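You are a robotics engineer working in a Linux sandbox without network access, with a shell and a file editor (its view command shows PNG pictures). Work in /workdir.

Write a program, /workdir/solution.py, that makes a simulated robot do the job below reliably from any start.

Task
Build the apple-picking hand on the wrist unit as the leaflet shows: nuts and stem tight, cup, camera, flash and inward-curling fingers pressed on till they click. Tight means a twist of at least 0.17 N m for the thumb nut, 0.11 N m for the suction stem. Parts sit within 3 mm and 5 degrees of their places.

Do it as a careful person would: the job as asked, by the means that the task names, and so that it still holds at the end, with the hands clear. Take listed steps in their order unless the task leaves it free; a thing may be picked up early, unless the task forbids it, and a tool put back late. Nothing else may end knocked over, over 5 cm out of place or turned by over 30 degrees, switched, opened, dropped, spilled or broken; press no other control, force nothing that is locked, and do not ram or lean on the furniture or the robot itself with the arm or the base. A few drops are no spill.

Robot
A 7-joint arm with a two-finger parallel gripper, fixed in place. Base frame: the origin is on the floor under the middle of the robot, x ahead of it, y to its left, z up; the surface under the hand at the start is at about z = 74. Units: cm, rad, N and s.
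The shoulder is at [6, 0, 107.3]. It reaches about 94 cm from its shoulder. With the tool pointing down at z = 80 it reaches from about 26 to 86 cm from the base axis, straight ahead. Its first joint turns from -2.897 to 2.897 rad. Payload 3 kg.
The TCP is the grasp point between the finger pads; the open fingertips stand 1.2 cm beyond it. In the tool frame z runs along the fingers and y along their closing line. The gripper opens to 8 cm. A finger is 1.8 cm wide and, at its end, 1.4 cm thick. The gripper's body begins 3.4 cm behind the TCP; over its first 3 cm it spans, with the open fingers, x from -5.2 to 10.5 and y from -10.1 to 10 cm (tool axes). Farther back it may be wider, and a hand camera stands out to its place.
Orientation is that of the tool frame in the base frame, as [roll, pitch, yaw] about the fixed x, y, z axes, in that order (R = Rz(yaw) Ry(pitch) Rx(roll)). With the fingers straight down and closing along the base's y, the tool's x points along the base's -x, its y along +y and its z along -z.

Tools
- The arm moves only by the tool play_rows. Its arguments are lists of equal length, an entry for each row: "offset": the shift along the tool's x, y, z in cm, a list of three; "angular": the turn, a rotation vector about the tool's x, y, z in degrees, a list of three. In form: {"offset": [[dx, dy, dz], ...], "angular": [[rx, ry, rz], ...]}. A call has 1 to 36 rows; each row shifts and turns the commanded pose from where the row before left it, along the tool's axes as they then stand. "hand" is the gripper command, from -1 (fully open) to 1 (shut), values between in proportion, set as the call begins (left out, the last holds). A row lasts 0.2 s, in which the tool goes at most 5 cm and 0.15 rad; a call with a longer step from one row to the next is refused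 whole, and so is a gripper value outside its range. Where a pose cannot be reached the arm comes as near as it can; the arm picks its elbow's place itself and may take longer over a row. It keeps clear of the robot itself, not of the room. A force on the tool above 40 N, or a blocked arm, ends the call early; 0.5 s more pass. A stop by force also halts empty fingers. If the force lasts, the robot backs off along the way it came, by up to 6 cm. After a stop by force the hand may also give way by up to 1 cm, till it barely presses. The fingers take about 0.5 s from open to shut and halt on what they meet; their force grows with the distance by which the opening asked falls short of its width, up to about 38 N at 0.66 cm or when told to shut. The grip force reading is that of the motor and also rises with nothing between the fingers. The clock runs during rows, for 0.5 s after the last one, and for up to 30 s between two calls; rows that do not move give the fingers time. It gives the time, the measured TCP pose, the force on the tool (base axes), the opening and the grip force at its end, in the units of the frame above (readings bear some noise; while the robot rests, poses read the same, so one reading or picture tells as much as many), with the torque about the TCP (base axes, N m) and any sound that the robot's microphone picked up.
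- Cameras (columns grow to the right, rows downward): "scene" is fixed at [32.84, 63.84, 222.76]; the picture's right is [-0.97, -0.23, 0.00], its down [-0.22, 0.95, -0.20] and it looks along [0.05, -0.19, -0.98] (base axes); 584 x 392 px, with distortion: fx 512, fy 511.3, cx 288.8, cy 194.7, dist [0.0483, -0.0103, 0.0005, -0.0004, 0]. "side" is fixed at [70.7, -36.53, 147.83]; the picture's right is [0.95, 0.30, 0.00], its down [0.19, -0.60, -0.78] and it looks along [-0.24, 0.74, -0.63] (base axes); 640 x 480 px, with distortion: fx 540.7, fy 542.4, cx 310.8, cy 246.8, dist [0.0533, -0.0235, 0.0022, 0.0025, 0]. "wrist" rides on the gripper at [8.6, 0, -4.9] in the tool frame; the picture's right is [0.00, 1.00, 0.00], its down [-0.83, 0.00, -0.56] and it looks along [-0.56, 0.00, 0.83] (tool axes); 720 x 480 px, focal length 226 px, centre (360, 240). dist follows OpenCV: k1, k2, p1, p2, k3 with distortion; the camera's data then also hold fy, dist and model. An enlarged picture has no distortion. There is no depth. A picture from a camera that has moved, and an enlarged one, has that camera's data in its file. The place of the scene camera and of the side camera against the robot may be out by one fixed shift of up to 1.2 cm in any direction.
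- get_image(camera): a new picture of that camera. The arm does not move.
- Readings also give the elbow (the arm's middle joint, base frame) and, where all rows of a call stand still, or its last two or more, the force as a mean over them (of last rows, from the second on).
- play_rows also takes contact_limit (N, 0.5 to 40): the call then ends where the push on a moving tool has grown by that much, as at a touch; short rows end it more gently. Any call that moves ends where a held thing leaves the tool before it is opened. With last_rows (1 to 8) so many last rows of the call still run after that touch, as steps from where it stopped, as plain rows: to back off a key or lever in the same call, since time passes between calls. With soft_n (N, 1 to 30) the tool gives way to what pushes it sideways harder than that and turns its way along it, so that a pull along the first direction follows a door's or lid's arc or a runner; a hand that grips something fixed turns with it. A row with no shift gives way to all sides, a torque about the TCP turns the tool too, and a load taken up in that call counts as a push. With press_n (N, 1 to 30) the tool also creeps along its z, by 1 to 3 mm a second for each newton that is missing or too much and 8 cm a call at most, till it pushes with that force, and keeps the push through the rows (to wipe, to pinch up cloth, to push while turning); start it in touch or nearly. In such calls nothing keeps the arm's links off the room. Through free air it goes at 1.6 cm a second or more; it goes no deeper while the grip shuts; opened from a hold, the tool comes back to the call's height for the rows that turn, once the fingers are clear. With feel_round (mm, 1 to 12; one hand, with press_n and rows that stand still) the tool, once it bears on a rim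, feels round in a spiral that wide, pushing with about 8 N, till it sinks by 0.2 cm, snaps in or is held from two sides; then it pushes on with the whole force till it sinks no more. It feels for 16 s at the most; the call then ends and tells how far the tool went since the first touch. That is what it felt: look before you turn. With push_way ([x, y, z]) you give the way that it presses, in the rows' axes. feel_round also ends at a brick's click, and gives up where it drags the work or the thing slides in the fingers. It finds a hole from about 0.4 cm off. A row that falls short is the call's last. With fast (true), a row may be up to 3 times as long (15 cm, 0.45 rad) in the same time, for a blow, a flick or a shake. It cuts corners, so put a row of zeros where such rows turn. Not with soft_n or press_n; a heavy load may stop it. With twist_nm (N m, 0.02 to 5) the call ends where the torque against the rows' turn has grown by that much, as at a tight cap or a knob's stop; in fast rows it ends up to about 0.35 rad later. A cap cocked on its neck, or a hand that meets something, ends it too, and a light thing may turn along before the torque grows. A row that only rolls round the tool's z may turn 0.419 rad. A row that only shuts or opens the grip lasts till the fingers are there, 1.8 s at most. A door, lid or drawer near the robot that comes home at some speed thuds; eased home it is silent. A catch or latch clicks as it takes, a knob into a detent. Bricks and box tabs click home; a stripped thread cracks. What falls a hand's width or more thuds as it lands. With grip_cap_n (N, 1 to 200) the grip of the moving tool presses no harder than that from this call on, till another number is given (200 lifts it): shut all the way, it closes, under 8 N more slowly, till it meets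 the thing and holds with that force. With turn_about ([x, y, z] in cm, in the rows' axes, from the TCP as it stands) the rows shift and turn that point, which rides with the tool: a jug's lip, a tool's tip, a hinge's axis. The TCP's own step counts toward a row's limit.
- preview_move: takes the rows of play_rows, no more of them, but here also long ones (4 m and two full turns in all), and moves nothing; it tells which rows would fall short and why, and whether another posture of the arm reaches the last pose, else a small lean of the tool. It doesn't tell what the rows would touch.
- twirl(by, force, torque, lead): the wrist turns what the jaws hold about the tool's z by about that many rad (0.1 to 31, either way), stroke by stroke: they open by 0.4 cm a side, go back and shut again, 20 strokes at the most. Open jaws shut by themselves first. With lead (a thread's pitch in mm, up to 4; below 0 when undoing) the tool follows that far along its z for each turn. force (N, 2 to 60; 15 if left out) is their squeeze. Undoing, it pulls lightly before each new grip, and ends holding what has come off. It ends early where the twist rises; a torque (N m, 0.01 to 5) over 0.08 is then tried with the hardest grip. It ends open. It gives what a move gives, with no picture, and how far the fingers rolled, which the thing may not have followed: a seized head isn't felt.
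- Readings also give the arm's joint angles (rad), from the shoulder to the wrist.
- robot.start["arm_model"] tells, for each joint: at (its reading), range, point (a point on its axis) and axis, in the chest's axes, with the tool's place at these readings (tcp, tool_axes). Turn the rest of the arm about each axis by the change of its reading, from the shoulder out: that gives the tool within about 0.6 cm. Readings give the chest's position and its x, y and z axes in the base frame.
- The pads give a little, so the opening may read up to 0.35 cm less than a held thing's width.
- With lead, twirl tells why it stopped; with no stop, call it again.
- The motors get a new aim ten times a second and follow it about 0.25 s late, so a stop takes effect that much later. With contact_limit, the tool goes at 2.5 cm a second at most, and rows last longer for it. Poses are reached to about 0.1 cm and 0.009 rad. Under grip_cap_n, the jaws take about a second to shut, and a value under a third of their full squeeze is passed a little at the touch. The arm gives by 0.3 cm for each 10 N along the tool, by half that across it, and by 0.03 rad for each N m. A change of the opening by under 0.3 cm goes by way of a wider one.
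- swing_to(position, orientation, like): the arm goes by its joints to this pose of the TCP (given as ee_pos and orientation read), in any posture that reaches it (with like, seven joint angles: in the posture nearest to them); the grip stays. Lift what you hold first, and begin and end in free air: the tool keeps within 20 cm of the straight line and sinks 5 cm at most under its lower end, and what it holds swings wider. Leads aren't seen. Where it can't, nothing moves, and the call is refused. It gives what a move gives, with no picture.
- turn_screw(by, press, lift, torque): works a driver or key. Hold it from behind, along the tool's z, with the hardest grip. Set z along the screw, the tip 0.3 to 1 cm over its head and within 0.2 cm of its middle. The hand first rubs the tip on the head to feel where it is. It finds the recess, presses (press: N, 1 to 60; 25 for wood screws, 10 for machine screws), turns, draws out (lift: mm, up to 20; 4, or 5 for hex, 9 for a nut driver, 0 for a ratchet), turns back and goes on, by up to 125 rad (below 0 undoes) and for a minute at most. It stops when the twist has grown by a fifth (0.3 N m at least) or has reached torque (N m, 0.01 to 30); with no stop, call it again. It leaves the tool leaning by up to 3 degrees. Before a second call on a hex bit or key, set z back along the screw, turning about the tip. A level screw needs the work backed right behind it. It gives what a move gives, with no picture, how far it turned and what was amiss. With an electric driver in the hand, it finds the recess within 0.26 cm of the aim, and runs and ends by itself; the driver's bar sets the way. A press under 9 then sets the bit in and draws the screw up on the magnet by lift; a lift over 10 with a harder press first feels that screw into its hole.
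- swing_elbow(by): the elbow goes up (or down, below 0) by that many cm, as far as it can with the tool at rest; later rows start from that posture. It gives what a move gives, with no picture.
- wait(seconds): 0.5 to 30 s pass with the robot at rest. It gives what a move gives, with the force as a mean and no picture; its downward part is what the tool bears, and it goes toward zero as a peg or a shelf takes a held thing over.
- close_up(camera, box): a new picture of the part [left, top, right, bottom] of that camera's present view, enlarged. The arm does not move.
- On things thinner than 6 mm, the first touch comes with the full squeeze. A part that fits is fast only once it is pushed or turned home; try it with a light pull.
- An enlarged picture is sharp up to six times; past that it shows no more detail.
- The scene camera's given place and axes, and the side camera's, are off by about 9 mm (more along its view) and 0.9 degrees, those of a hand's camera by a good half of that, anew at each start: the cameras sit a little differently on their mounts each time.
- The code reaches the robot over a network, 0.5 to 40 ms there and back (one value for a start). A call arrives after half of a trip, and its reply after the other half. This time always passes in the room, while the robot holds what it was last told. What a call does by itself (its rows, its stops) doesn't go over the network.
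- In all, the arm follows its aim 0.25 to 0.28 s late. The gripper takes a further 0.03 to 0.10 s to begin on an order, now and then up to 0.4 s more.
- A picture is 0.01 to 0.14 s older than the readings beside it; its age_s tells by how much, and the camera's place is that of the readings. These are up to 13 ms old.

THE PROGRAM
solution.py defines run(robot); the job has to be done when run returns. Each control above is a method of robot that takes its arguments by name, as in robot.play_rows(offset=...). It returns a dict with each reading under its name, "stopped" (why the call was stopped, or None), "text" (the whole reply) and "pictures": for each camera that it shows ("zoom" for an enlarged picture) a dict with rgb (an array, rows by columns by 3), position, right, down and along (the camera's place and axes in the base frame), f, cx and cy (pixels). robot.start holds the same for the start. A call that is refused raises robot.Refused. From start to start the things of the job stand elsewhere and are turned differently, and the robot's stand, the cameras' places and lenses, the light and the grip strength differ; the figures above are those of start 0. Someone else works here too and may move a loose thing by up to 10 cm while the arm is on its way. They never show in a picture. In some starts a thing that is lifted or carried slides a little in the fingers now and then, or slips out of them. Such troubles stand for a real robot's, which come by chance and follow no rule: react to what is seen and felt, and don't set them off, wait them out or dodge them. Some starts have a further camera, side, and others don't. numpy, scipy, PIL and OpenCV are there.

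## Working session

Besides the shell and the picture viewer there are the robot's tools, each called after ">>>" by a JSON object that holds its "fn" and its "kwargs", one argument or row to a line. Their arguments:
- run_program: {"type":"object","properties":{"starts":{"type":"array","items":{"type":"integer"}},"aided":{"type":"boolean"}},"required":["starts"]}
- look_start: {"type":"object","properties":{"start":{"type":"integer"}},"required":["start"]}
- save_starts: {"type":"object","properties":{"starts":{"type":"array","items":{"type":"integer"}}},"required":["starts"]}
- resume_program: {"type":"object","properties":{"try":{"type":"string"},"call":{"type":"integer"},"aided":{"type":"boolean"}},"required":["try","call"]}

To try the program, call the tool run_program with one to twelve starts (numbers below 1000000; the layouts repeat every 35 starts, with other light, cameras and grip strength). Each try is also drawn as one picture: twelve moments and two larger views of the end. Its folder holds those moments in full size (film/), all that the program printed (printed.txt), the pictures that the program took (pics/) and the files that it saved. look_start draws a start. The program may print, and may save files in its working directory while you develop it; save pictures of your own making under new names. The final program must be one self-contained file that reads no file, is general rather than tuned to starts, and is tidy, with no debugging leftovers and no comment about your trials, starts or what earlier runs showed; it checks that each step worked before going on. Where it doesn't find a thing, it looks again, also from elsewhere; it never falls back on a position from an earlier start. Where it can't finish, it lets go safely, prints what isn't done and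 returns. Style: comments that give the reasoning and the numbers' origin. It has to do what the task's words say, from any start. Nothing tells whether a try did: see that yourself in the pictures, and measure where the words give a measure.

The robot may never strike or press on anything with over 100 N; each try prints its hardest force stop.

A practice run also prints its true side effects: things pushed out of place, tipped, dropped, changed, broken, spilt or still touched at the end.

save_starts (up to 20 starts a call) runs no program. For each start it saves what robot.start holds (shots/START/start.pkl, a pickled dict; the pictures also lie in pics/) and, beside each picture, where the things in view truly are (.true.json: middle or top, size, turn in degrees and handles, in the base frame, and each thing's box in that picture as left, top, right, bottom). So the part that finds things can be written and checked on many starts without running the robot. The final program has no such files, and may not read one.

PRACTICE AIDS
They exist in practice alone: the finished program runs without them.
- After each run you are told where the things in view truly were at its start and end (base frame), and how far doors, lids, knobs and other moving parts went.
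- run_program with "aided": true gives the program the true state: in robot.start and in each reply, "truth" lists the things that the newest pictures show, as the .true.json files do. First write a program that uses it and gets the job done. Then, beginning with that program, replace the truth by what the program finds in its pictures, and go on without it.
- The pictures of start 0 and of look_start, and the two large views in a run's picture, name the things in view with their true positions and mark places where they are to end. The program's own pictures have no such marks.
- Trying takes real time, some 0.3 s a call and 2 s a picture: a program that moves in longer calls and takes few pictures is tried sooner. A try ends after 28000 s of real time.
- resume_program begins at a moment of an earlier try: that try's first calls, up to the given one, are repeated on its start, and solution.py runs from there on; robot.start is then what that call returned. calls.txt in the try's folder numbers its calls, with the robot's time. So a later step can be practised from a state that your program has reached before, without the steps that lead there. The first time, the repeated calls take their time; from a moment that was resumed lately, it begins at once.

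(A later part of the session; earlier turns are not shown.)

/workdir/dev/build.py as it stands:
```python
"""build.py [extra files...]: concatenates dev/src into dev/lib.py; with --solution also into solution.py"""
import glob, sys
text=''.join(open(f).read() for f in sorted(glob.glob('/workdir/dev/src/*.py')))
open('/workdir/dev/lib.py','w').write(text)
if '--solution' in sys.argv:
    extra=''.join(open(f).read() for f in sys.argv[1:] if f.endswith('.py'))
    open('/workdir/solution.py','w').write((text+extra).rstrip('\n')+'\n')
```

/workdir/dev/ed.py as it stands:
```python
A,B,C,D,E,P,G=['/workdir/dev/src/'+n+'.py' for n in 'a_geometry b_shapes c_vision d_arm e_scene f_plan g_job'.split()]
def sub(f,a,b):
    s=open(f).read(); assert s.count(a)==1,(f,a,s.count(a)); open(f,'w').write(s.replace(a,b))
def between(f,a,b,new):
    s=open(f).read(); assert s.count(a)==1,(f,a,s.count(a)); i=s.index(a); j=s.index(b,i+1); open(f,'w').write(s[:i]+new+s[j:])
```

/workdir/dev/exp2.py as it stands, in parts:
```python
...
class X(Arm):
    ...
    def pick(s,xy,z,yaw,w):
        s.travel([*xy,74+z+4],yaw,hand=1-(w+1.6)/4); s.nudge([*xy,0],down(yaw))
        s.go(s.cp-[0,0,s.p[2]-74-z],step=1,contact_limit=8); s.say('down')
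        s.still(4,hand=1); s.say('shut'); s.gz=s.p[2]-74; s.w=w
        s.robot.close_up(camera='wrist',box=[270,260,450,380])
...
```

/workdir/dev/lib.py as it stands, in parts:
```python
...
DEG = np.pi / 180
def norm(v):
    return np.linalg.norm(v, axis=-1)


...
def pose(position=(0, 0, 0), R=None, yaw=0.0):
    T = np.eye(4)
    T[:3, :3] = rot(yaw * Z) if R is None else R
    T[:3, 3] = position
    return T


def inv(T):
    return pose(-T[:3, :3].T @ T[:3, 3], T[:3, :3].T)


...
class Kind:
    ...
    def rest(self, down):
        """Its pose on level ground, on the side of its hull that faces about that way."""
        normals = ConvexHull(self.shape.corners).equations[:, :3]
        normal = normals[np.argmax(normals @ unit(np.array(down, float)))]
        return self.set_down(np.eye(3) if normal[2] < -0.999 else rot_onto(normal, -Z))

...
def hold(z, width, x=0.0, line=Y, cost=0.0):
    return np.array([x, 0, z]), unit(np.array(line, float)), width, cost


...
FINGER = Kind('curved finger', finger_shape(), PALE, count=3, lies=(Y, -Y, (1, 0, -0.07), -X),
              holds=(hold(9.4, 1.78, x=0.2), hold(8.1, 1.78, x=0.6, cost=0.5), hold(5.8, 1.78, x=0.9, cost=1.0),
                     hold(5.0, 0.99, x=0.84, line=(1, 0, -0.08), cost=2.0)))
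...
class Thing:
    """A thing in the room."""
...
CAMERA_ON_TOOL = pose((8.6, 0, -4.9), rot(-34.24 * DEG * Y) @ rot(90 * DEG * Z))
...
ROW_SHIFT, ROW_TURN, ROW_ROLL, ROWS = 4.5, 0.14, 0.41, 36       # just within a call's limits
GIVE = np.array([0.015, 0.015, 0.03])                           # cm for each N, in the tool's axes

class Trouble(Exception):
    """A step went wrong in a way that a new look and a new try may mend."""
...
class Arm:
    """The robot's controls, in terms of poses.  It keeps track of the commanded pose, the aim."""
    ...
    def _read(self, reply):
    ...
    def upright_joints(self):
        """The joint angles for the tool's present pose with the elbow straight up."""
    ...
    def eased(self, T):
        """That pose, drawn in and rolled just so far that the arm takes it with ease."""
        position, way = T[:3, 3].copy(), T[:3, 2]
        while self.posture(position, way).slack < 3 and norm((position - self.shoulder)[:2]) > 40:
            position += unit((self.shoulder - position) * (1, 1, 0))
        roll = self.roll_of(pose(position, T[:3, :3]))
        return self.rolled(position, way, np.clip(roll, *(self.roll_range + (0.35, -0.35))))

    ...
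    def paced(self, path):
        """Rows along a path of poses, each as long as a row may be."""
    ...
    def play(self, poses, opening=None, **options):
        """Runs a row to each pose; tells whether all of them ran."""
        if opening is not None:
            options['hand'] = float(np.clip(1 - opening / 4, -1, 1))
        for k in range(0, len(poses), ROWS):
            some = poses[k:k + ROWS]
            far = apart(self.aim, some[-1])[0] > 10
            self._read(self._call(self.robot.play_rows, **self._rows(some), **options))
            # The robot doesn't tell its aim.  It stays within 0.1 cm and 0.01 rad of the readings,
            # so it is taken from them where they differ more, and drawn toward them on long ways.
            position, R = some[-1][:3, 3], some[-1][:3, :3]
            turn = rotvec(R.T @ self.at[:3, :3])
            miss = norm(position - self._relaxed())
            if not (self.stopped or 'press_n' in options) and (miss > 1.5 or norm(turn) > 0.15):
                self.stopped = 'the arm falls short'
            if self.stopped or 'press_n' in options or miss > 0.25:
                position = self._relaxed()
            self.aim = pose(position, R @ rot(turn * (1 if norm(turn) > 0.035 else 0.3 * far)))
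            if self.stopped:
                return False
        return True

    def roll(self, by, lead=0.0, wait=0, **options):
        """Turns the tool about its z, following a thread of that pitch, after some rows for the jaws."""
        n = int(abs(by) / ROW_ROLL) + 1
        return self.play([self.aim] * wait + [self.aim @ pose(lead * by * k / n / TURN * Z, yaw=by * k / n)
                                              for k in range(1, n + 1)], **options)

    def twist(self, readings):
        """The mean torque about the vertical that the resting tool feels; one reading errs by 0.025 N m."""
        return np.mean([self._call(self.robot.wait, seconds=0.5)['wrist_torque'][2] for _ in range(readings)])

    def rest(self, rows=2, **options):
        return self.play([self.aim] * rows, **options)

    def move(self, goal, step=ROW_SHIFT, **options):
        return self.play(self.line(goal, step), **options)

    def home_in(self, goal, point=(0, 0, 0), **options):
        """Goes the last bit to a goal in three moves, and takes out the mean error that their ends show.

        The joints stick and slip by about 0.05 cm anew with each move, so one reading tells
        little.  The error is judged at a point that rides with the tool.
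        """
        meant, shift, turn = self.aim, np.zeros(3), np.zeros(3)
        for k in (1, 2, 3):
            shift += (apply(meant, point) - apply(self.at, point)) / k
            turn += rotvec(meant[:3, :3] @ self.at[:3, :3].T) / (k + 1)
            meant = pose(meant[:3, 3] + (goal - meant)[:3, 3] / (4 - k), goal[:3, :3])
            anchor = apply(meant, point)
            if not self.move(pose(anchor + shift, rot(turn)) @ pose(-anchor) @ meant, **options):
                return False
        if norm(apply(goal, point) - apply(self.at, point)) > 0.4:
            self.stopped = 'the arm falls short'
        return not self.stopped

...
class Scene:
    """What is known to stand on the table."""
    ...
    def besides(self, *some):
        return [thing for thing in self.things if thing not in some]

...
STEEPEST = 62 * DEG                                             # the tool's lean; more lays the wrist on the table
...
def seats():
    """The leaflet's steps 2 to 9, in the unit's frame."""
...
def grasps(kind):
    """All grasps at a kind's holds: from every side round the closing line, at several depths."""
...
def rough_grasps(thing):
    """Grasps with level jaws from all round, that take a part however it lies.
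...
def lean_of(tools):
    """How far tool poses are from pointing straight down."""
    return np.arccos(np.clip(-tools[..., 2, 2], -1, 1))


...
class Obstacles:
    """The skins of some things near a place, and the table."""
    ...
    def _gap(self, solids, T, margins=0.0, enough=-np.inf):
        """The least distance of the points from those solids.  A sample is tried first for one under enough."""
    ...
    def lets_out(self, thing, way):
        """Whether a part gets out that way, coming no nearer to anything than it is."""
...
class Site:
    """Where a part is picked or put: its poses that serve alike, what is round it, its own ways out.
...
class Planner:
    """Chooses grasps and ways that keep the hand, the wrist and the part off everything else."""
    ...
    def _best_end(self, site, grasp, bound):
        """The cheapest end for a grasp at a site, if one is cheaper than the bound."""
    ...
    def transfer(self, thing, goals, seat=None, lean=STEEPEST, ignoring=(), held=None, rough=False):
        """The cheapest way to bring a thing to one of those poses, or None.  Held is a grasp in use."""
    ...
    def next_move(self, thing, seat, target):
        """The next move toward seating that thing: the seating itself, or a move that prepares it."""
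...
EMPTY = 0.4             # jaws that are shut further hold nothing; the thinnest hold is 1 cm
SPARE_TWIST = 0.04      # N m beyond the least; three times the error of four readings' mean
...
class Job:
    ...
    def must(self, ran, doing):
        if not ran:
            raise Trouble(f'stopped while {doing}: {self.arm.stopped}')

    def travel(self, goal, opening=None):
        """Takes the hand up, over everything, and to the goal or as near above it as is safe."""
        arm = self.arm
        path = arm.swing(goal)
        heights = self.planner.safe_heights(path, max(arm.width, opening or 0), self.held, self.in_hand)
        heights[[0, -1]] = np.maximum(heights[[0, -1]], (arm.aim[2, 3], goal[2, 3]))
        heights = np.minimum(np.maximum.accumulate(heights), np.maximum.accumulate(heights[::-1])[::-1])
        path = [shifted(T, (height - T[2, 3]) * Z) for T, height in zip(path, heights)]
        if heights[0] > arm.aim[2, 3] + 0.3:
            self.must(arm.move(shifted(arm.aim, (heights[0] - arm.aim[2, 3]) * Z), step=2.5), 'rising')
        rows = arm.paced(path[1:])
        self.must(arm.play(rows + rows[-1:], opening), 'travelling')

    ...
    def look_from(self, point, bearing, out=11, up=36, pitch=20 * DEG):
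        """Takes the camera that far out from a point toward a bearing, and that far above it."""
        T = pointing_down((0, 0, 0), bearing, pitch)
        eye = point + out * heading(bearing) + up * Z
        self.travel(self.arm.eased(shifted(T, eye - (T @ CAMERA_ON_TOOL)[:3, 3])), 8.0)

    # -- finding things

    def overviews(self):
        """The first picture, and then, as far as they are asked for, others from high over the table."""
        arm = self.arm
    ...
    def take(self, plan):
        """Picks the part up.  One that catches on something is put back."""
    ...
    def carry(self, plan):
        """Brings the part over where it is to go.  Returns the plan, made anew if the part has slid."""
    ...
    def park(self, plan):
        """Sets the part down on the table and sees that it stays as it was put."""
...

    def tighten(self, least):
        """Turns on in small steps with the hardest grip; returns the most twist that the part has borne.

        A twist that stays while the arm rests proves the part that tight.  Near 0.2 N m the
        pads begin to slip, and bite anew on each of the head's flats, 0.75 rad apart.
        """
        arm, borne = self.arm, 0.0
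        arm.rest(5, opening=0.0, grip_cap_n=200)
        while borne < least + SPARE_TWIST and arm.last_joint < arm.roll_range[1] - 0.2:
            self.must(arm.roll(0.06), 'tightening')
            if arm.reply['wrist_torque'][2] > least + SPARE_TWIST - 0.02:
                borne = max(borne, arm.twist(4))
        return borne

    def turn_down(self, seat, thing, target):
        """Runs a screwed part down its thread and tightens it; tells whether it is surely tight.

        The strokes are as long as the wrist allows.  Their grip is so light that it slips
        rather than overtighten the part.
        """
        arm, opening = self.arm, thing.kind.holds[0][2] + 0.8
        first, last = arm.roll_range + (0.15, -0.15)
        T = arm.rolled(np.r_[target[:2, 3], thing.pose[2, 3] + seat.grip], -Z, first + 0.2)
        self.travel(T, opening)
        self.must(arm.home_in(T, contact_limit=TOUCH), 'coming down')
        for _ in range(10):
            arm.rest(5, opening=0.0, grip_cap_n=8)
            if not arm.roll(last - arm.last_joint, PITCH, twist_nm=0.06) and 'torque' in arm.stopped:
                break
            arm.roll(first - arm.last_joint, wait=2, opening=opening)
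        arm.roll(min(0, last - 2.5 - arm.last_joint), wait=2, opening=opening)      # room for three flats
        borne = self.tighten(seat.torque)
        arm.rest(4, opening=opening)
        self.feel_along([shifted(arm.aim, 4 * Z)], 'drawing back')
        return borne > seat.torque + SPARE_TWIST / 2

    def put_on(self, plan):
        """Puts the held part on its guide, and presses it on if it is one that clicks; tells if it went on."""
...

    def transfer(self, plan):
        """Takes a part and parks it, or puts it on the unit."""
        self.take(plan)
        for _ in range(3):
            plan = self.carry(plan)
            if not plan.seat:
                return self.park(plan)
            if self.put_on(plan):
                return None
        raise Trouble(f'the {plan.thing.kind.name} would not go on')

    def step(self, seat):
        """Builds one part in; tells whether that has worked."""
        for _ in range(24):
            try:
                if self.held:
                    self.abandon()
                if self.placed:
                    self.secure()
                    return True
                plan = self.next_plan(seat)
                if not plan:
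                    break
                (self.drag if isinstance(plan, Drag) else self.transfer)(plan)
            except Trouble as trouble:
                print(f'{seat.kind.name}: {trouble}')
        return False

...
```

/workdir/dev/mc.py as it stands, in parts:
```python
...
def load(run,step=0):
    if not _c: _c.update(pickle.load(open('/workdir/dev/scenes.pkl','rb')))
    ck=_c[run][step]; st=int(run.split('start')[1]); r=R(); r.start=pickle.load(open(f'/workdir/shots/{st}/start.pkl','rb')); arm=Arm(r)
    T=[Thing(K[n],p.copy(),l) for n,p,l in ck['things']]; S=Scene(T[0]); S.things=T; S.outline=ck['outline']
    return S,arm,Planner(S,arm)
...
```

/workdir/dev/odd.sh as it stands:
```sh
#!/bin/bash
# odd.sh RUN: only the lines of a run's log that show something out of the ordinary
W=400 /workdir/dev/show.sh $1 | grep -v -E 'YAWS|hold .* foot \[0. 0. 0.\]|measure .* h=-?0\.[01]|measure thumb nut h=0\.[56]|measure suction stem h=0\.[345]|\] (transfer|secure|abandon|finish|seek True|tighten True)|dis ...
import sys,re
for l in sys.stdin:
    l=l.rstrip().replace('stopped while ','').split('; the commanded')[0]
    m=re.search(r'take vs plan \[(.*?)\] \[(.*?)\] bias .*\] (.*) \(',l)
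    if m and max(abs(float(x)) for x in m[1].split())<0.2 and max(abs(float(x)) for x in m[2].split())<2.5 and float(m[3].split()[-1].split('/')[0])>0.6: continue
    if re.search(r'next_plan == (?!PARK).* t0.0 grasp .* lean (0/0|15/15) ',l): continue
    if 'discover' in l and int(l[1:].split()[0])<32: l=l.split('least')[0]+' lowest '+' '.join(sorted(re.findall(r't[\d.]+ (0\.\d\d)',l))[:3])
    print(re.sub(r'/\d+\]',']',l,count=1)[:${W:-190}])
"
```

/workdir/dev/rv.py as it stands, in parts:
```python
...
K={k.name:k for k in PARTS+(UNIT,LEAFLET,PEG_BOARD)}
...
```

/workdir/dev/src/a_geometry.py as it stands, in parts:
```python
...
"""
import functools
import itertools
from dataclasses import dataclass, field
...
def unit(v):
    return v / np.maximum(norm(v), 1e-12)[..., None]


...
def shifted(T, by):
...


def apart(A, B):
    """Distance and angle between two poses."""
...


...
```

```bash
cd /workdir/dev && export OMP_NUM_THREADS=1 OPENBLAS_NUM_THREADS=1 && head -32 src/a_geometry.py && cat > e2.py <<'E'
from ed import *
sub(D, """    def home_in(self, goal""", """    def straighten(self):
        \"\"\"Brings the elbow upright again, which the robot lets wander till a joint meets its limit.

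        Lifting the elbow does most of it.  The rest goes by the joints, and takes the tool up to
        2 cm off its place meanwhile.
        \"\"\"
        if abs(self.reply['joint angles'][2]) > 0.4 and self.move(shifted(self.aim, 2 * Z)):
            with contextlib.suppress(self.robot.Refused):
                self._read(self.robot.swing_elbow(by=40))
            with contextlib.suppress(self.robot.Refused):
                angles = Rotation.from_matrix(self.aim[:3, :3]).as_euler('xyz')
                self._read(self.robot.swing_to(position=self.aim[:3, 3].tolist(), orientation=angles.tolist(),
                                               like=self.upright_joints().tolist()))

    def home_in(self, goal""")
sub(A, "import functools\n", "import contextlib\nimport functools\n")
sub(G, """        rows = arm.paced(path[1:])
""", """        arm.straighten()
        rows = arm.paced(path[1:])
""")
sub(D, """GIVE = np.array""", """SHORT = 'the arm falls short'
GIVE = np.array""")
sub(D, """                self.stopped = 'the arm falls short'
            if self.stopped or""", """                self.stopped = SHORT
            if self.stopped or""")
sub(D, """            self.stopped = 'the arm falls short'
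        return""", """            self.stopped = SHORT
        return""")
sub(G, """        self.travel(self.arm.eased(shifted(T, eye - (T @ CAMERA_ON_TOOL)[:3, 3])), 8.0)
""", """        try:
            self.travel(self.arm.eased(shifted(T, eye - (T @ CAMERA_ON_TOOL)[:3, 3])), 8.0)
        except Trouble:
            if self.arm.stopped != SHORT:       # a look from where it got to does as well
                raise
""")
between(G, "    def tighten(self, least):", "    def turn_down(", '''    def tighten(self, least):
        """Turns on in small steps with the hardest grip; tells whether the part has surely borne that twist.

        It has if the twist stays while the arm rests.  But near 0.2 N m the pads begin to creep, and
        bite anew on each of the head's flats, 0.75 rad apart.  So far more twist on four steps counts too.
        """
        arm, twists = self.arm, [0.0] * 3
        arm.rest(5, opening=0.0, grip_cap_n=200)
        while arm.last_joint < arm.roll_range[1] - 0.2:
            self.must(arm.roll(0.06), 'tightening')
            twists.append(arm.reply['wrist_torque'][2])
            if np.mean(twists[-4:]) > 1.8 * least:
                return True
            if twists[-1] > least + SPARE_TWIST / 2 and arm.twist(4) > least + SPARE_TWIST:
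                return True
        return False

''')
sub(G, "        borne = self.tighten(seat.torque)\n", "        tight = self.tighten(seat.torque)\n")
sub(G, "        return borne > seat.torque + SPARE_TWIST / 2\n", "        return tight\n")
between(G, "    def transfer(self, plan):", "    def step(", '''    def transfer(self, plan):
        """Takes a part and parks it, or puts it on the unit.  A pose that the arm can't get to is shunned."""
        try:
            self.take(plan)
            for _ in range(3):
                plan = self.carry(plan)
                if not plan.seat:
                    return self.park(plan)
                if self.put_on(plan):
                    return None
        except Trouble:
            if self.arm.stopped and self.arm.width > EMPTY:
                self.planner.shunned.append(plan.put.pose if self.held else plan.pick.pose)
            raise
        raise Trouble(f'the {plan.thing.kind.name} would not go on')

''')
E
python3 e2.py && cd .. && python3 dev/build.py && W=220 dev/odd.sh 019_start13 | tail -32; W=220 dev/odd.sh 019_start2 | tail -32
```

```text
"""Builds the apple-picking hand on the wrist unit, in the order of the leaflet.

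The hand camera does all the seeing.  Every thing is described by a small solid
model, and a thing is found by laying its model's edges and colours over the
pictures.  The unit is found first and serves as the target that calibrates the
camera's mount; then the table is surveyed.  Each part is looked at again before
it is gripped, in the fingers before it goes on, and in its place afterwards.

Lengths are in cm, angles in rad, forces in N; a pose is a 4 x 4 matrix.
"""
import functools
import itertools
from dataclasses import dataclass, field

import cv2
import numpy as np
from scipy.spatial import ConvexHull
from scipy.spatial.transform import Rotation

# ---------------------------------------------------------------- geometry

X, Y, Z = np.eye(3)
TURN = 2 * np.pi
DEG = np.pi / 180


def norm(v):
    return np.linalg.norm(v, axis=-1)


def unit(v):
    return v / np.maximum(norm(v), 1e-12)[..., None]
[26 34] discover  lowest 0.70 0.72 0.77
[26 34] survey unit [ 44.54 -44.53 73.98] -134.96 mount [ 0.09 -0.26 0.72] [ 6.71 -2.12 -4.87] missing [] (66s)
[41 87] DROPPED drive gear from [-17. 3.14 12.47] y119.9 t0.3 to ['[-16.96 2.93 0.82] y106.0 t0']
[47 98] discover least 0.58 e gear [-16.93 2.94 0. ] y135.0 t0.0 0.65 (1s)
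[131 221] DROPPED knuckle block from [-15.4 -8.71 12.47] y-29.9 t0.0 to ['[0.08 3.69 7.72] y-45.0 t0', '[-3.25 -1.89 7.72] y75.0 t0', '[-15.41 -8.67 1.92] y-164.0 t0']
[137 230] discover least 0.58 block [-15.43 -8.73 0. ] y-28.9 t0.0 0.74 (1s)
[175 281] DROPPED curved finger from [ 1.43 -1.47 12.52] y90.3 t0.1 to ['[ 3.9 -0.27 7.22] y-85.0 t74', '[32.69 17.74 5.42] y-109.0 t0', '[18.39 -6.01 5.42] y-2.0 t0']
[209 330] rummage curved finger True [ 8.44 -2.67 5.77] y50.5 t74.0 0.81/5.2 0.81/5.2 0.31/5.2 0.29/5.4 0.27/4.9 (133s)
[232 391] next_plan == curved finger from [32.71 17.79 0. ] y26.0 t0.0 grasp [-0.1 0. 9.92] lean 30/30 cost 0.2+3.3+2.4 open 3.4 laden 1 to [-3.87 -2.28 8.2 ] y-150.0 t0.0 (38s)
[247 445] DROPPED curved finger from [ 8.93 4.79 12.47] y-150.0 t0.2 to ['[ 4.11 -0.2 7.22] y-83.0 t74', '[20.3 2.69 1.82] y-65.0 t97', '[-0.06 4.54 13.62] y-45.0 t0']
[253 454] discover least 0.58 finger [17.83 7.42 2.57] y67.6 t82.4 0.78 (8s)
[253 454] next_plan == PARK curved finger from [17.83 7.42 2.57] y67.6 t82.4 grasp [-1.1 0. 10.15] lean 39/60 cost 0.4+4.0+4.0 open 3.4 laden 1 to [ 46.67 -11.35 0. ] y135.0 t0.0 (36s)
[333 647] rummage curved finger True [ 8.68 -2.62 5.7 ] y52.4 t73.5 0.81/4.8 0.81/4.8 0.28/3.5 0.81/4.8 (96s)
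[366 737] rummage curved finger True [ 8.7 -2.63 5.67] y52.4 t73.5 0.82/4.8 0.82/4.8 0.28/3.5 0.74/4.8 (99s)
[366 737] next_plan None (484s)
[367 737] GAVE UP curved finger ['[ 4.11 -0.2 7.22] y-83.0 t74', '[-3.88 -2.24 13.62] y76.0 t0', '[-0.06 4.54 13.62] y-45.0 t0']
[26 34] discover  lowest 0.71 0.77 0.78
[26 34] survey unit [48.06 40.99 73.99] -44.99 mount [-0.19 0.17 1.19] [ 2.01 -4.41 5.39] missing [] (104s)
[53 106] refit knuckle block False [0. 0. 0.] 0.0 0.01/1.0
[60 116] discover least 0.58 block [-21.75 -0.65 0. ] y28.2 t0.0 0.78 (1s)
[60 116] take TROUBLE a knuckle block had to be found again
[105 183] next_plan == ROUGH knuckle block from [-29.02 20.11 0. ] y-44.6 t0.0 grasp [0.63 0.03 3.12] lean 12/12 cost 8.7+3.4+1.4 open 3.9 laden 1 to [-48.08 -9.89 0. ] y30.4 t0.0 (10s)
[117 212] take vs plan [ 0.1 -0.13 0.04] [ 2.77 0.05 13.05] bias [-0.02 0. 0.02] [0. 0.04 0. ] 0.86/1.0 0.86/1.0 (1s)
[121 222] carry REPLAN ROUGH knuckle block from [-48.1 -10.05 2.02] y15.0 t0.2 grasp [0.51 0.05 3.18] lean -1/12 cost 0.0+0.0+1.4 open 0.0 laden 0 to [-48.08 -9.89 0. ] y15.0 t0.0 (1s)
[152 263] next_plan == PARK curved finger from [4.25 7.54 0.99] y160.4 t90.0 grasp [0.84 0.9 5. ] lean 0/0 cost 2.3+1.3+1.1 open 1.8 laden 1 to [ 21.22 -10.33 0.99] y15.0 t90.0 (5s)
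[175 303] next_plan == PARK curved finger from [ 21.21 -10.4 0.99] y14.9 t90.0 grasp [0.89 1.04 5.6 ] lean 30/60 cost 2.4+3.2+3.9 open 2.6 laden 1 to [ 22.62 -15.56 0. ] y30.0 t0.0 (1s)
[190 330] hold curved finger foot [ 0.02 -0. -0.04] turn [ 0. -0.13 -0. ] 0.67/1.0 0.74/1.0
[214 359] DROPPED curved finger from [ 22.7 -15.58 12.58] y30.6 t0.3 to ['[ 22.71 -15.59 5.41] y-15.0 t0', '[37.92 -4.78 5.41] y63.0 t0', '[ 5.89 -8.8 5.41] y-36.0 t0']
[220 368] discover least 0.58 finger [ 22.68 -15.62 0. ] y30.5 t0.0 0.77 (2s)
[258 419] DROPPED curved finger from [ 14.61 -11.57 12.55] y30.8 t0.1 to ['[ 14.58 -11.56 5.41] y-15.0 t0', '[37.92 -4.78 5.41] y63.0 t0', '[-0.05 4.63 13.61] y45.0 t0']
[264 428] discover least 0.58 finger [ 14.58 -11.58 0. ] y30.5 t0.0 0.77 (2s)
[302 485] DROPPED curved finger from [19.22 -3.28 12.46] y-30.2 t0.1 to ['[-3.94 -2.23 13.61] y165.0 t0', '[19.32 -3.29 5.41] y-75.0 t0', '[-0.05 4.63 13.61] y45.0 t0']
[308 493] discover least 0.58 finger [19.26 -3.34 0. ] y-29.5 t0.0 0.75 (1s)
```

View /workdir/runs/019_start13/film.png

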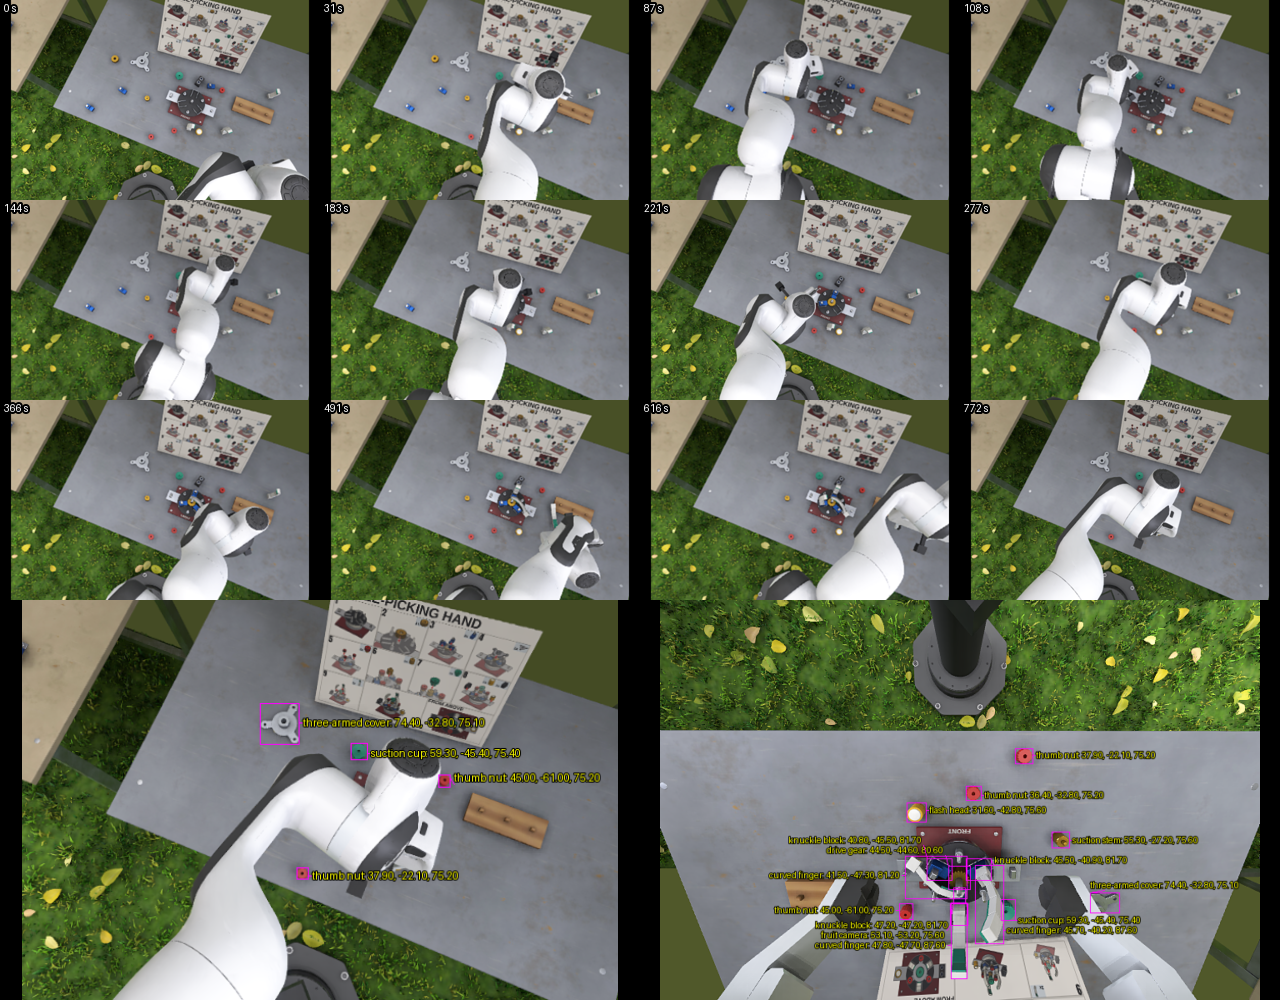

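```bash
cd /workdir && export OMP_NUM_THREADS=1 OPENBLAS_NUM_THREADS=1 && cat dev/src/b_shapes.py | sed -n 60,203p; cat dev/t_rum.py | head -40
```

```text
                 + [(cylinder(0.45, BOARD[2], 2.1, at=(x, 0), n=8), ANY) for x in (-6, 0, 6)], step=0.14)


def finger_shape():
    """A square socket and a blade of four straight pieces that curls toward -x."""
    knots = ((1.96, -0.37, 0.6), (4.55, 0.31, 1.29), (7.03, 0.5, 1.5), (9.22, -0.1, 0.9), (10.83, -1.2, -0.2))
    blade = [box(inner, outer, -0.89, 0.89, z, z) for z, inner, outer in knots]
    pad = [box(inner - 0.28, inner, -0.85, 0.85, z, z) for z, inner, _ in knots[2:]]
    return Shape([(slab(0.99, 0.99, 0, 1.96), PALE)]
                 + [(np.r_[a, b], PALE) for a, b in zip(blade, blade[1:])]
                 + [(np.r_[a, b], GREEN) for a, b in zip(pad, pad[1:])])


@dataclass(eq=False)
class Kind:
    """A kind of thing.

    fold:  how many turns about its z look the same; 0 for a round thing.
    lies:  the directions that may point down when it has fallen over.
    holds: where the jaws may take it: (middle of the zone, closing line, width, how unwelcome).
    """
    name: str
    shape: Shape
    colour: int
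    count: int = 1
    fold: int = 1
    lies: tuple = ()
    holds: tuple = ()

    def set_down(self, R):
        """Its pose in that attitude, touching level ground with its middle over the origin."""
        return pose(-np.r_[R[:2] @ self.shape.middle, (self.shape.corners @ R[2]).min()], R)

    def rest(self, down):
        """Its pose on level ground, on the side of its hull that faces about that way."""
        normals = ConvexHull(self.shape.corners).equations[:, :3]
        normal = normals[np.argmax(normals @ unit(np.array(down, float)))]
        return self.set_down(np.eye(3) if normal[2] < -0.999 else rot_onto(normal, -Z))

    def twins(self):
        """The turns about its z that leave it the same."""
        return yaws(self.fold or 24)


def hold(z, width, x=0.0, line=Y, cost=0.0):
    return np.array([x, 0, z]), unit(np.array(line, float)), width, cost


UNIT = Kind('wrist unit', unit_shape(), DARK)
LEAFLET = Kind('leaflet', leaflet_shape(), PALE)
PEG_BOARD = Kind('peg board', board_shape(), WARM, fold=2)

GEAR = Kind('drive gear', Shape([(cylinder(1.84, 0, 1.54), WARM), hole(0.63, 1.54)]), WARM,
            fold=0, lies=(X,), holds=(hold(0.8, 3.68),))
KNUCKLE = Kind('knuckle block', Shape([
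    (box(-1.79, -0.17, -0.97, 0.97, 0, 1.6), BLUE), (box(-0.17, 1.79, -0.97, 0.97, 0, 2.4), BLUE),
    (np.r_[slab(0.5, 0.58, 2.4, 3.6, 0.8), slab(0.37, 0.45, 3.8, 3.8, 0.8)], PALE)]), BLUE,
    count=3, lies=(Y, -Y, X, -X, (-0.7, 0, 0.7)),
    holds=(hold(1.5, 1.94, x=0.8), hold(1.0, 3.58, line=X, cost=2.0)))
COVER = Kind('three-armed cover', Shape(
    [(cylinder(3.16, 0, 0.58, n=32), PALE), (cylinder(1.37, 0.58, 2.2), PALE), hole(0.665, 2.2)]
    + turned((0, TURN / 3, 2 * TURN / 3), [(box(2.5, 4.3, -0.89, 0.89, 0, 0.58), PALE),
                                           (cylinder(1.01, 0, 0.58, at=(STUD_CIRCLE, 0), n=16), PALE),
                                           hole(0.365, 0.58, (STUD_CIRCLE, 0))])), PALE,
    fold=3, lies=(Z,),
    holds=(*(hold(1.45, 2.74, line=heading(a * DEG)) for a in range(0, 60, 15)),
           hold(0.29, 2.02, x=STUD_CIRCLE, cost=6.0)))
NUT = Kind('thumb nut', Shape([(cylinder(0.62, 0, 1.13, n=16), WARM), (cylinder(1.22, 1.13, 2.46), RED),
                               hole(0.3, 2.46)]), RED,
           count=3, fold=0, lies=(X, (0.88, 0, -0.47), Z), holds=(hold(1.8, 2.44),))
STEM = Kind('suction stem', Shape([(lathe((1.19, 0), (1.19, 2.1), (1.1, 2.19)), WARM),
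                                   (lathe((0.45, 2.19), (0.45, 3.0), (0.33, 3.16), n=16), WARM)]), WARM,
            fold=0, lies=(X,), holds=(hold(1.2, 2.38),))
CUP = Kind('suction cup', Shape([(cylinder(0.98, 0, 1.1), GREEN),
                                 (lathe((0.98, 1.1), (1.7, 1.56), (0.98, 1.9)), GREEN),
                                 (lathe((0.98, 1.9), (1.8, 2.25), (0.98, 2.55)), GREEN),
                                 (lathe((0.98, 2.43), (1.8, 2.85), (1.8, 2.93)), GREEN)]), GREEN,
           fold=0, lies=(Z, X, (0.9, 0, -0.42)), holds=(hold(2.4, 3.6), hold(0.5, 1.96, cost=2.0)))
FLASH = Kind('flash head', Shape([(cylinder(1.39, 0, 3.2), WARM), (cylinder(1.09, 3.2, 3.27), PALE)]), WARM,
             fold=0, lies=(X, Z), holds=(hold(2.0, 2.78),))
CAMERA = Kind('fruit camera', Shape([(slab(1.25, 2.17, 0, 3.0), DARK)] + [
    solid for y in (-1.1, 1.1)
    for solid in ((cylinder(0.72, 3.0, 3.32, at=(0, y), n=16), ANY), hole(0.53, 3.32, (0, y)))]), DARK,
    fold=2, lies=(X, Y, Z), holds=(hold(2.0, 4.34), hold(2.0, 2.5, line=X)))
FINGER = Kind('curved finger', finger_shape(), PALE, count=3, lies=(Y, -Y, (1, 0, -0.07), -X),
              holds=(hold(9.4, 1.78, x=0.2), hold(8.1, 1.78, x=0.6, cost=0.5), hold(5.8, 1.78, x=0.9, cost=1.0),
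                     hold(5.0, 0.99, x=0.84, line=(1, 0, -0.08), cost=2.0)))

PARTS = (KNUCKLE, NUT, CUP, FLASH, GEAR, STEM, CAMERA, COVER, FINGER)


def jaw_corners(opening):
    """The two jaws in the tool frame: a tip that carries the pad, and a shank that flares."""
    h = opening / 2
    tip = np.r_[box(-0.9, 0.9, h, h + 1.45, 1.2, 1.2), box(-0.95, 0.95, h, h + 1.6, -0.65, -0.65)]
    shank = np.r_[box(-0.95, 0.95, h + 0.1, h + 1.6, -0.65, -0.65), box(-1.05, 1.05, h + 0.1, h + 2.7, -3.5, -2.3)]
    return [corners * (1, side, 1) for side in (1, -1) for corners in (tip, shank)]


def hand_corners():
    """The gripper's body, the box on its back, and the hand camera on its strut."""
    camera = apply(pose((9.3, 0, -6.5), rot(-34 * DEG * Y)), slab(1.35, 1.35, -1.35, 1.35))
    return [np.r_[slab(2.1, 10.2, -3.4, -3.4), slab(3.1, 10.4, -11.3, -8)],
            box(-5.2, -2, -1.7, 1.7, -8.6, -5), camera,
            np.r_[slab(0.6, 0.6, -7.6, -6.4, 9), slab(0.6, 0.6, -13, -10.5, 2.5)]]


@dataclass(eq=False)
class Thing:
    """A thing in the room."""
    kind: Kind
    pose: np.ndarray
    loose: bool = False     # a part that isn't built in yet
    parked: int = 0         # how often it has been put on a free spot

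    @property
    def place(self):
        return self.pose[:3, 3]

    @property
    def middle(self):
        return apply(self.pose, self.kind.shape.middle)

    @property
    def corners(self):
        return apply(self.pose, self.kind.shape.corners)

    @property
    def skin(self):
        return apply(self.pose, self.kind.shape.skin)

    @property
    def upright(self):
        return self.pose[2, 2] > np.cos(10 * DEG)

    def sides(self):
        """The rests in which a fallen thing may be laid on a side, beginning with the one it is in."""
        sides = [down for down in self.kind.lies if abs(down[2]) < 0.5 and not self.upright]
        return [self.kind.rest(down) for down in sorted(sides, key=lambda down: self.pose[2, :3] @ down)]

    def distance(self, points):
        return self.kind.shape.distances(apply(inv(self.pose), points)).min(1)


import json
from rv import *
D='/workdir/runs/018_start13/pics/'; lens=Lens(pose(),[np.zeros(3)])
def view(n,aim):
    p=json.load(open(D+'%03d_zoom.json'%n)); p['rgb']=cv2.imread(D+'%03d_zoom.png'%n)[...,::-1]; return View(p,lens,8.0,aim)
ck=pickle.load(open('/workdir/dev/scenes.pkl','rb'))['017_start13'][0]; T=[Thing(K[n],p.copy(),l) for n,p,l in ck['things']]
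S=Scene(T[0]); S.outline=ck['outline']; aim=S.unit.place
t0=time.time(); close=[view(n,aim) for n in (4,7,12,15,19,22,26,30)]; print(S.calibrate(close),S.unit.place,time.time()-t0)
tiles=[view(n,aim) for n in (3,6,11,14,18,21,25,29)]; wide=[view(n,aim) for n in (8,27)]
t0=time.time(); S.find_leaflet(tiles+wide); S.trace_table(tiles+wide); print('leaflet',time.time()-t0)
t0=time.time(); f=S.discover(tiles,S.unit.place,62); print(len(f),[k.name for k in S.missing()],time.time()-t0,flush=True)
for seat in seats()[:4]+seats()[-3:-2]:
    t=min((t for t in S.of_kind(seat.kind) if t.loose),key=lambda t:norm(t.place-S.unit.place)); t.pose=S.unit.pose@seat.pose; t.loose=False
S.things.remove(min((t for t in S.of_kind(FINGER) if t.loose),key=lambda t:norm(t.place-S.unit.place)))
close=[view(n,aim) for n in (299,303,306,309,312,315)]
t0=time.time(); print(S.rummage(FINGER,close,S.unit.place,16),time.time()-t0)
t=S.things[-1]; print(inv(S.unit.pose)@t.pose,likeness(t,close,S.besides(t)))
sheet(overlay(close,[t],None,w=600),'/tmp/o.png',3)
pickle.dump(dict(things=[(t.kind.name,t.pose,t.loose) for t in S.things],outline=S.outline),open('/tmp/rum.pkl','wb'))
```

```bash
cd /workdir/dev && export OMP_NUM_THREADS=1 OPENBLAS_NUM_THREADS=1 && cat rv.py | head -40; cat > t_fall.py <<'E'
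from rv import *
import collections
D=pickle.load(open('/workdir/runs/019_start13/dev.pkl','rb'))
class R: start=pickle.load(open('/workdir/shots/13/start.pkl','rb'))
arm=Arm(R)
T=[Thing(K[n],p.copy(),l) for n,p,l in D['things']]
S=Scene(T[0]); S.things=T; S.outline=D['ck'][0]['outline']; P=Planner(S,arm)
Ui=inv(S.unit.pose)
for t in T: print(t.kind.name,t.loose,(Ui@t.pose)[:3,3].round(1))
f=[t for t in T if t.kind is FINGER and t.loose][0]; print((Ui@f.pose).round(2))
O=Obstacles(S.besides(f),f.place,S.table)
print('gap',O._gap(f.kind.shape,f.pose),'lets out',O.lets_out(f,[4*Z]))
for t in S.besides(f):
    o=Obstacles([t],f.place)
    if len(o.points):
        g=o._gap(f.kind.shape,f.pose)
        if g<1: print(t.kind.name,(Ui@t.pose)[:3,3].round(1),round(g,2),o.lets_out(f,[4*Z]))
site=Site(f.kind,f.pose[None],O,[[4*Z]],STEEPEST,True)
for name,gs in (('fine',grasps(FINGER)),('rough',rough_grasps(f))):
    ends=[(g,P._best_end(site,g,35)) for g in gs]; ok=[(g,e) for g,e in ends if e]
    print(name,len(gs),len(ok),[(g.pose[:3,3].round(1),round(g.cost,1),round(e.cost,1),round(lean_of(e.pose)/DEG)) for g,e in sorted(ok,key=lambda x:x[0].cost+x[1].cost)[:4]])
E
python3 t_fall.py
```

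```text
"""Replays a dev run's pictures: load(run) -> (data, lens, list of (record, View maker))"""
from dbg import *
K={k.name:k for k in PARTS+(UNIT,LEAFLET,PEG_BOARD)}
class Run:
    def __init__(s,run):
        s.d=pickle.load(open(sorted(glob.glob(f'/workdir/runs/{run}*/dev.pkl'))[-1],'rb')); s.rec=s.d['views']
        s.lens=Lens(s.d['mount'].copy(),list(s.d['offsets']))
    def view(s,i):
        r=s.rec[i]; p=dict(r['pic'],rgb=cv2.imdecode(r['pic']['rgb'],1)); return View(p,s.lens,r['width'],r['aim'])
    def at(s,call): return min(range(len(s.rec)),key=lambda i:abs(s.rec[i]['call']-call))
    def things(s,i): return [Thing(K[n],p.copy(),l) for n,p,l,h in s.rec[i]['things']]
    def surveyed(s): return [Thing(K[n],p.copy(),l) for n,p,l in s.d['ck'][0]['things']]
wrist unit False [0. 0. 0.]
leaflet False [-3.9 22.1  0. ]
peg board False [27.5  8.5  0. ]
thumb nut True [11.4 12.   0. ]
suction cup True [-9.8 11.1  0. ]
suction stem True [-19.8  -4.7   0. ]
thumb nut True [-11.2 -20.7   0. ]
fruit camera True [ 0.1 12.2  0. ]
knuckle block False [-3.2 -1.9  5.8]
thumb nut True [ -2.5 -14.1   0. ]
knuckle block False [0.  3.7 5.8]
flash head True [  7.9 -10.4   0. ]
three-armed cover True [-29.4  11.6   0. ]
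curved finger False [-0.   4.5  8.2]
drive gear False [0.  0.  5.8]
knuckle block False [ 3.3 -2.   5.8]
curved finger False [-3.9 -2.3  8.2]
curved finger True [ 8.7 -2.6  5.7]
[[ 0.54  0.02 -0.84  8.7 ]
 [ 0.7   0.55  0.45 -2.63]
 [ 0.48 -0.83  0.28  5.67]
 [ 0.    0.    0.    1.  ]]
gap 0.0019031145958666729 lets out True
wrist unit [0. 0. 0.] 0.0 True
knuckle block [0.  3.7 5.8] 0.04 True
curved finger [-0.   4.5  8.2] 0.86 True
drive gear [0.  0.  5.8] 0.05 True
knuckle block [ 3.3 -2.   5.8] 0.51 True
fine 1082 0 []
rough 488 0 []
```

```bash
cd /workdir/dev && export OMP_NUM_THREADS=1 OPENBLAS_NUM_THREADS=1 && cat >> t_fall.py <<'E'
old=FINGER.holds
FINGER.holds=old+(hold(1.0,1.98,cost=4.0),hold(1.0,1.98,line=X,cost=4.0),hold(3.3,1.78,x=0.47,cost=3.0)); grasps.cache_clear()
for name,gs in (('fine',grasps(FINGER)),('rough',rough_grasps(f))):
    ends=[(g,P._best_end(site,g,35)) for g in gs]; ok=[(g,e) for g,e in ends if e]
    print(name,len(gs),len(ok),[(g.pose[:3,3].round(1),round(g.cost,1),round(e.cost,1),round(lean_of(e.pose)/DEG)) for g,e in sorted(ok,key=lambda x:x[0].cost+x[1].cost)[:4]])
t0=time.time(); seat=seats()[-1]
seat=min(seats()[-3:],key=lambda s:norm(s.pose[:2,3]-(4,-2.3)))
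p=P.next_move(f,seat,S.unit.pose@seat.pose); print(time.time()-t0,p and (type(p),p.seat,p.grasp.pose[:3,3],p.grasp.rough,(Ui@p.put.part).round(2),lean_of(p.pick.pose)/DEG,lean_of(p.put.pose)/DEG))
E
python3 t_fall.py | tail -8; python3 -c "import mujoco" ; python3 -c "import pybullet"; sed -n 1,80p mc.py
```

```text
fine 1082 0 []
rough 488 0 []
fine 1942 0 []
rough 836 0 []
37.66069531440735 (<class 'lib.Transfer'>, None, array([0., 0., 2.]), False, array([[ -0.26,  -0.97,   0.  ,  25.45],
       [  0.97,  -0.26,   0.  , -12.75],
       [  0.  ,   0.  ,   1.  ,   0.  ],
       [  0.  ,   0.  ,   0.  ,   1.  ]]), np.float64(0.0), np.float64(0.0))
"""Planner-only trials on the surveyed scenes of earlier runs."""
from dbg import *
K={k.name:k for k in PARTS+(UNIT,LEAFLET,PEG_BOARD)}
class R: pass
_c={}
def load(run,step=0):
    if not _c: _c.update(pickle.load(open('/workdir/dev/scenes.pkl','rb')))
    ck=_c[run][step]; st=int(run.split('start')[1]); r=R(); r.start=pickle.load(open(f'/workdir/shots/{st}/start.pkl','rb')); arm=Arm(r)
    T=[Thing(K[n],p.copy(),l) for n,p,l in ck['things']]; S=Scene(T[0]); S.things=T; S.outline=ck['outline']
    return S,arm,Planner(S,arm)
def stage(S,n):
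    """Builds the first n steps in."""
    for seat in seats()[:n]:
        t=min((t for t in S.of_kind(seat.kind) if t.loose),key=lambda t:norm(t.place-S.unit.place)); t.pose=S.unit.pose@seat.pose; t.loose=False
def tag(plan):
    p=plan; tilt=np.degrees(np.arccos(np.clip(p.put.rest[2,2],-1,1))); tip=np.degrees(apart(p.put.rest,p.put.part)[1])
    return '%s%s%s[%.0f/%.0f%s]'%('S' if p.seat else 'R' if p.grasp.rough else 'P','' if p.seat else '%.0f'%tilt,'',lean_of(p.pick.pose)/DEG,lean_of(p.put.pose)/DEG,'+%.0f'%tip if tip>1 else '')
def solve(S,Pl,thing,seat,limit=7):
    target=S.unit.pose@seat.pose; out=[]
    for n in range(limit):
        plan=Pl.next_move(thing,seat,target)
        if plan is None: return False,out+['FAIL']
        if isinstance(plan,Drag):
            out.append('D%.0f'%(lean_of(plan.pose)/DEG)); p=shifted(thing.pose,plan.run); z=S.grounded(apply(p,thing.kind.shape.corners))[:,2].max(); thing.pose=shifted(p,(z-apply(p,thing.kind.shape.corners)[:,2].min())*Z); continue
        out.append(('' if plan.thing is thing else plan.thing.kind.name[-3:]+':')+tag(plan))
        plan.thing.pose=target if plan.seat else plan.put.rest; plan.thing.parked+=1
        if plan.seat: plan.thing.loose=False; return True,out
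    return False,out+['LOOP']Traceback (most recent call last):
  File "<string>", line 1, in <module>
    import pybullet
ModuleNotFoundError: No module named 'pybullet'
```

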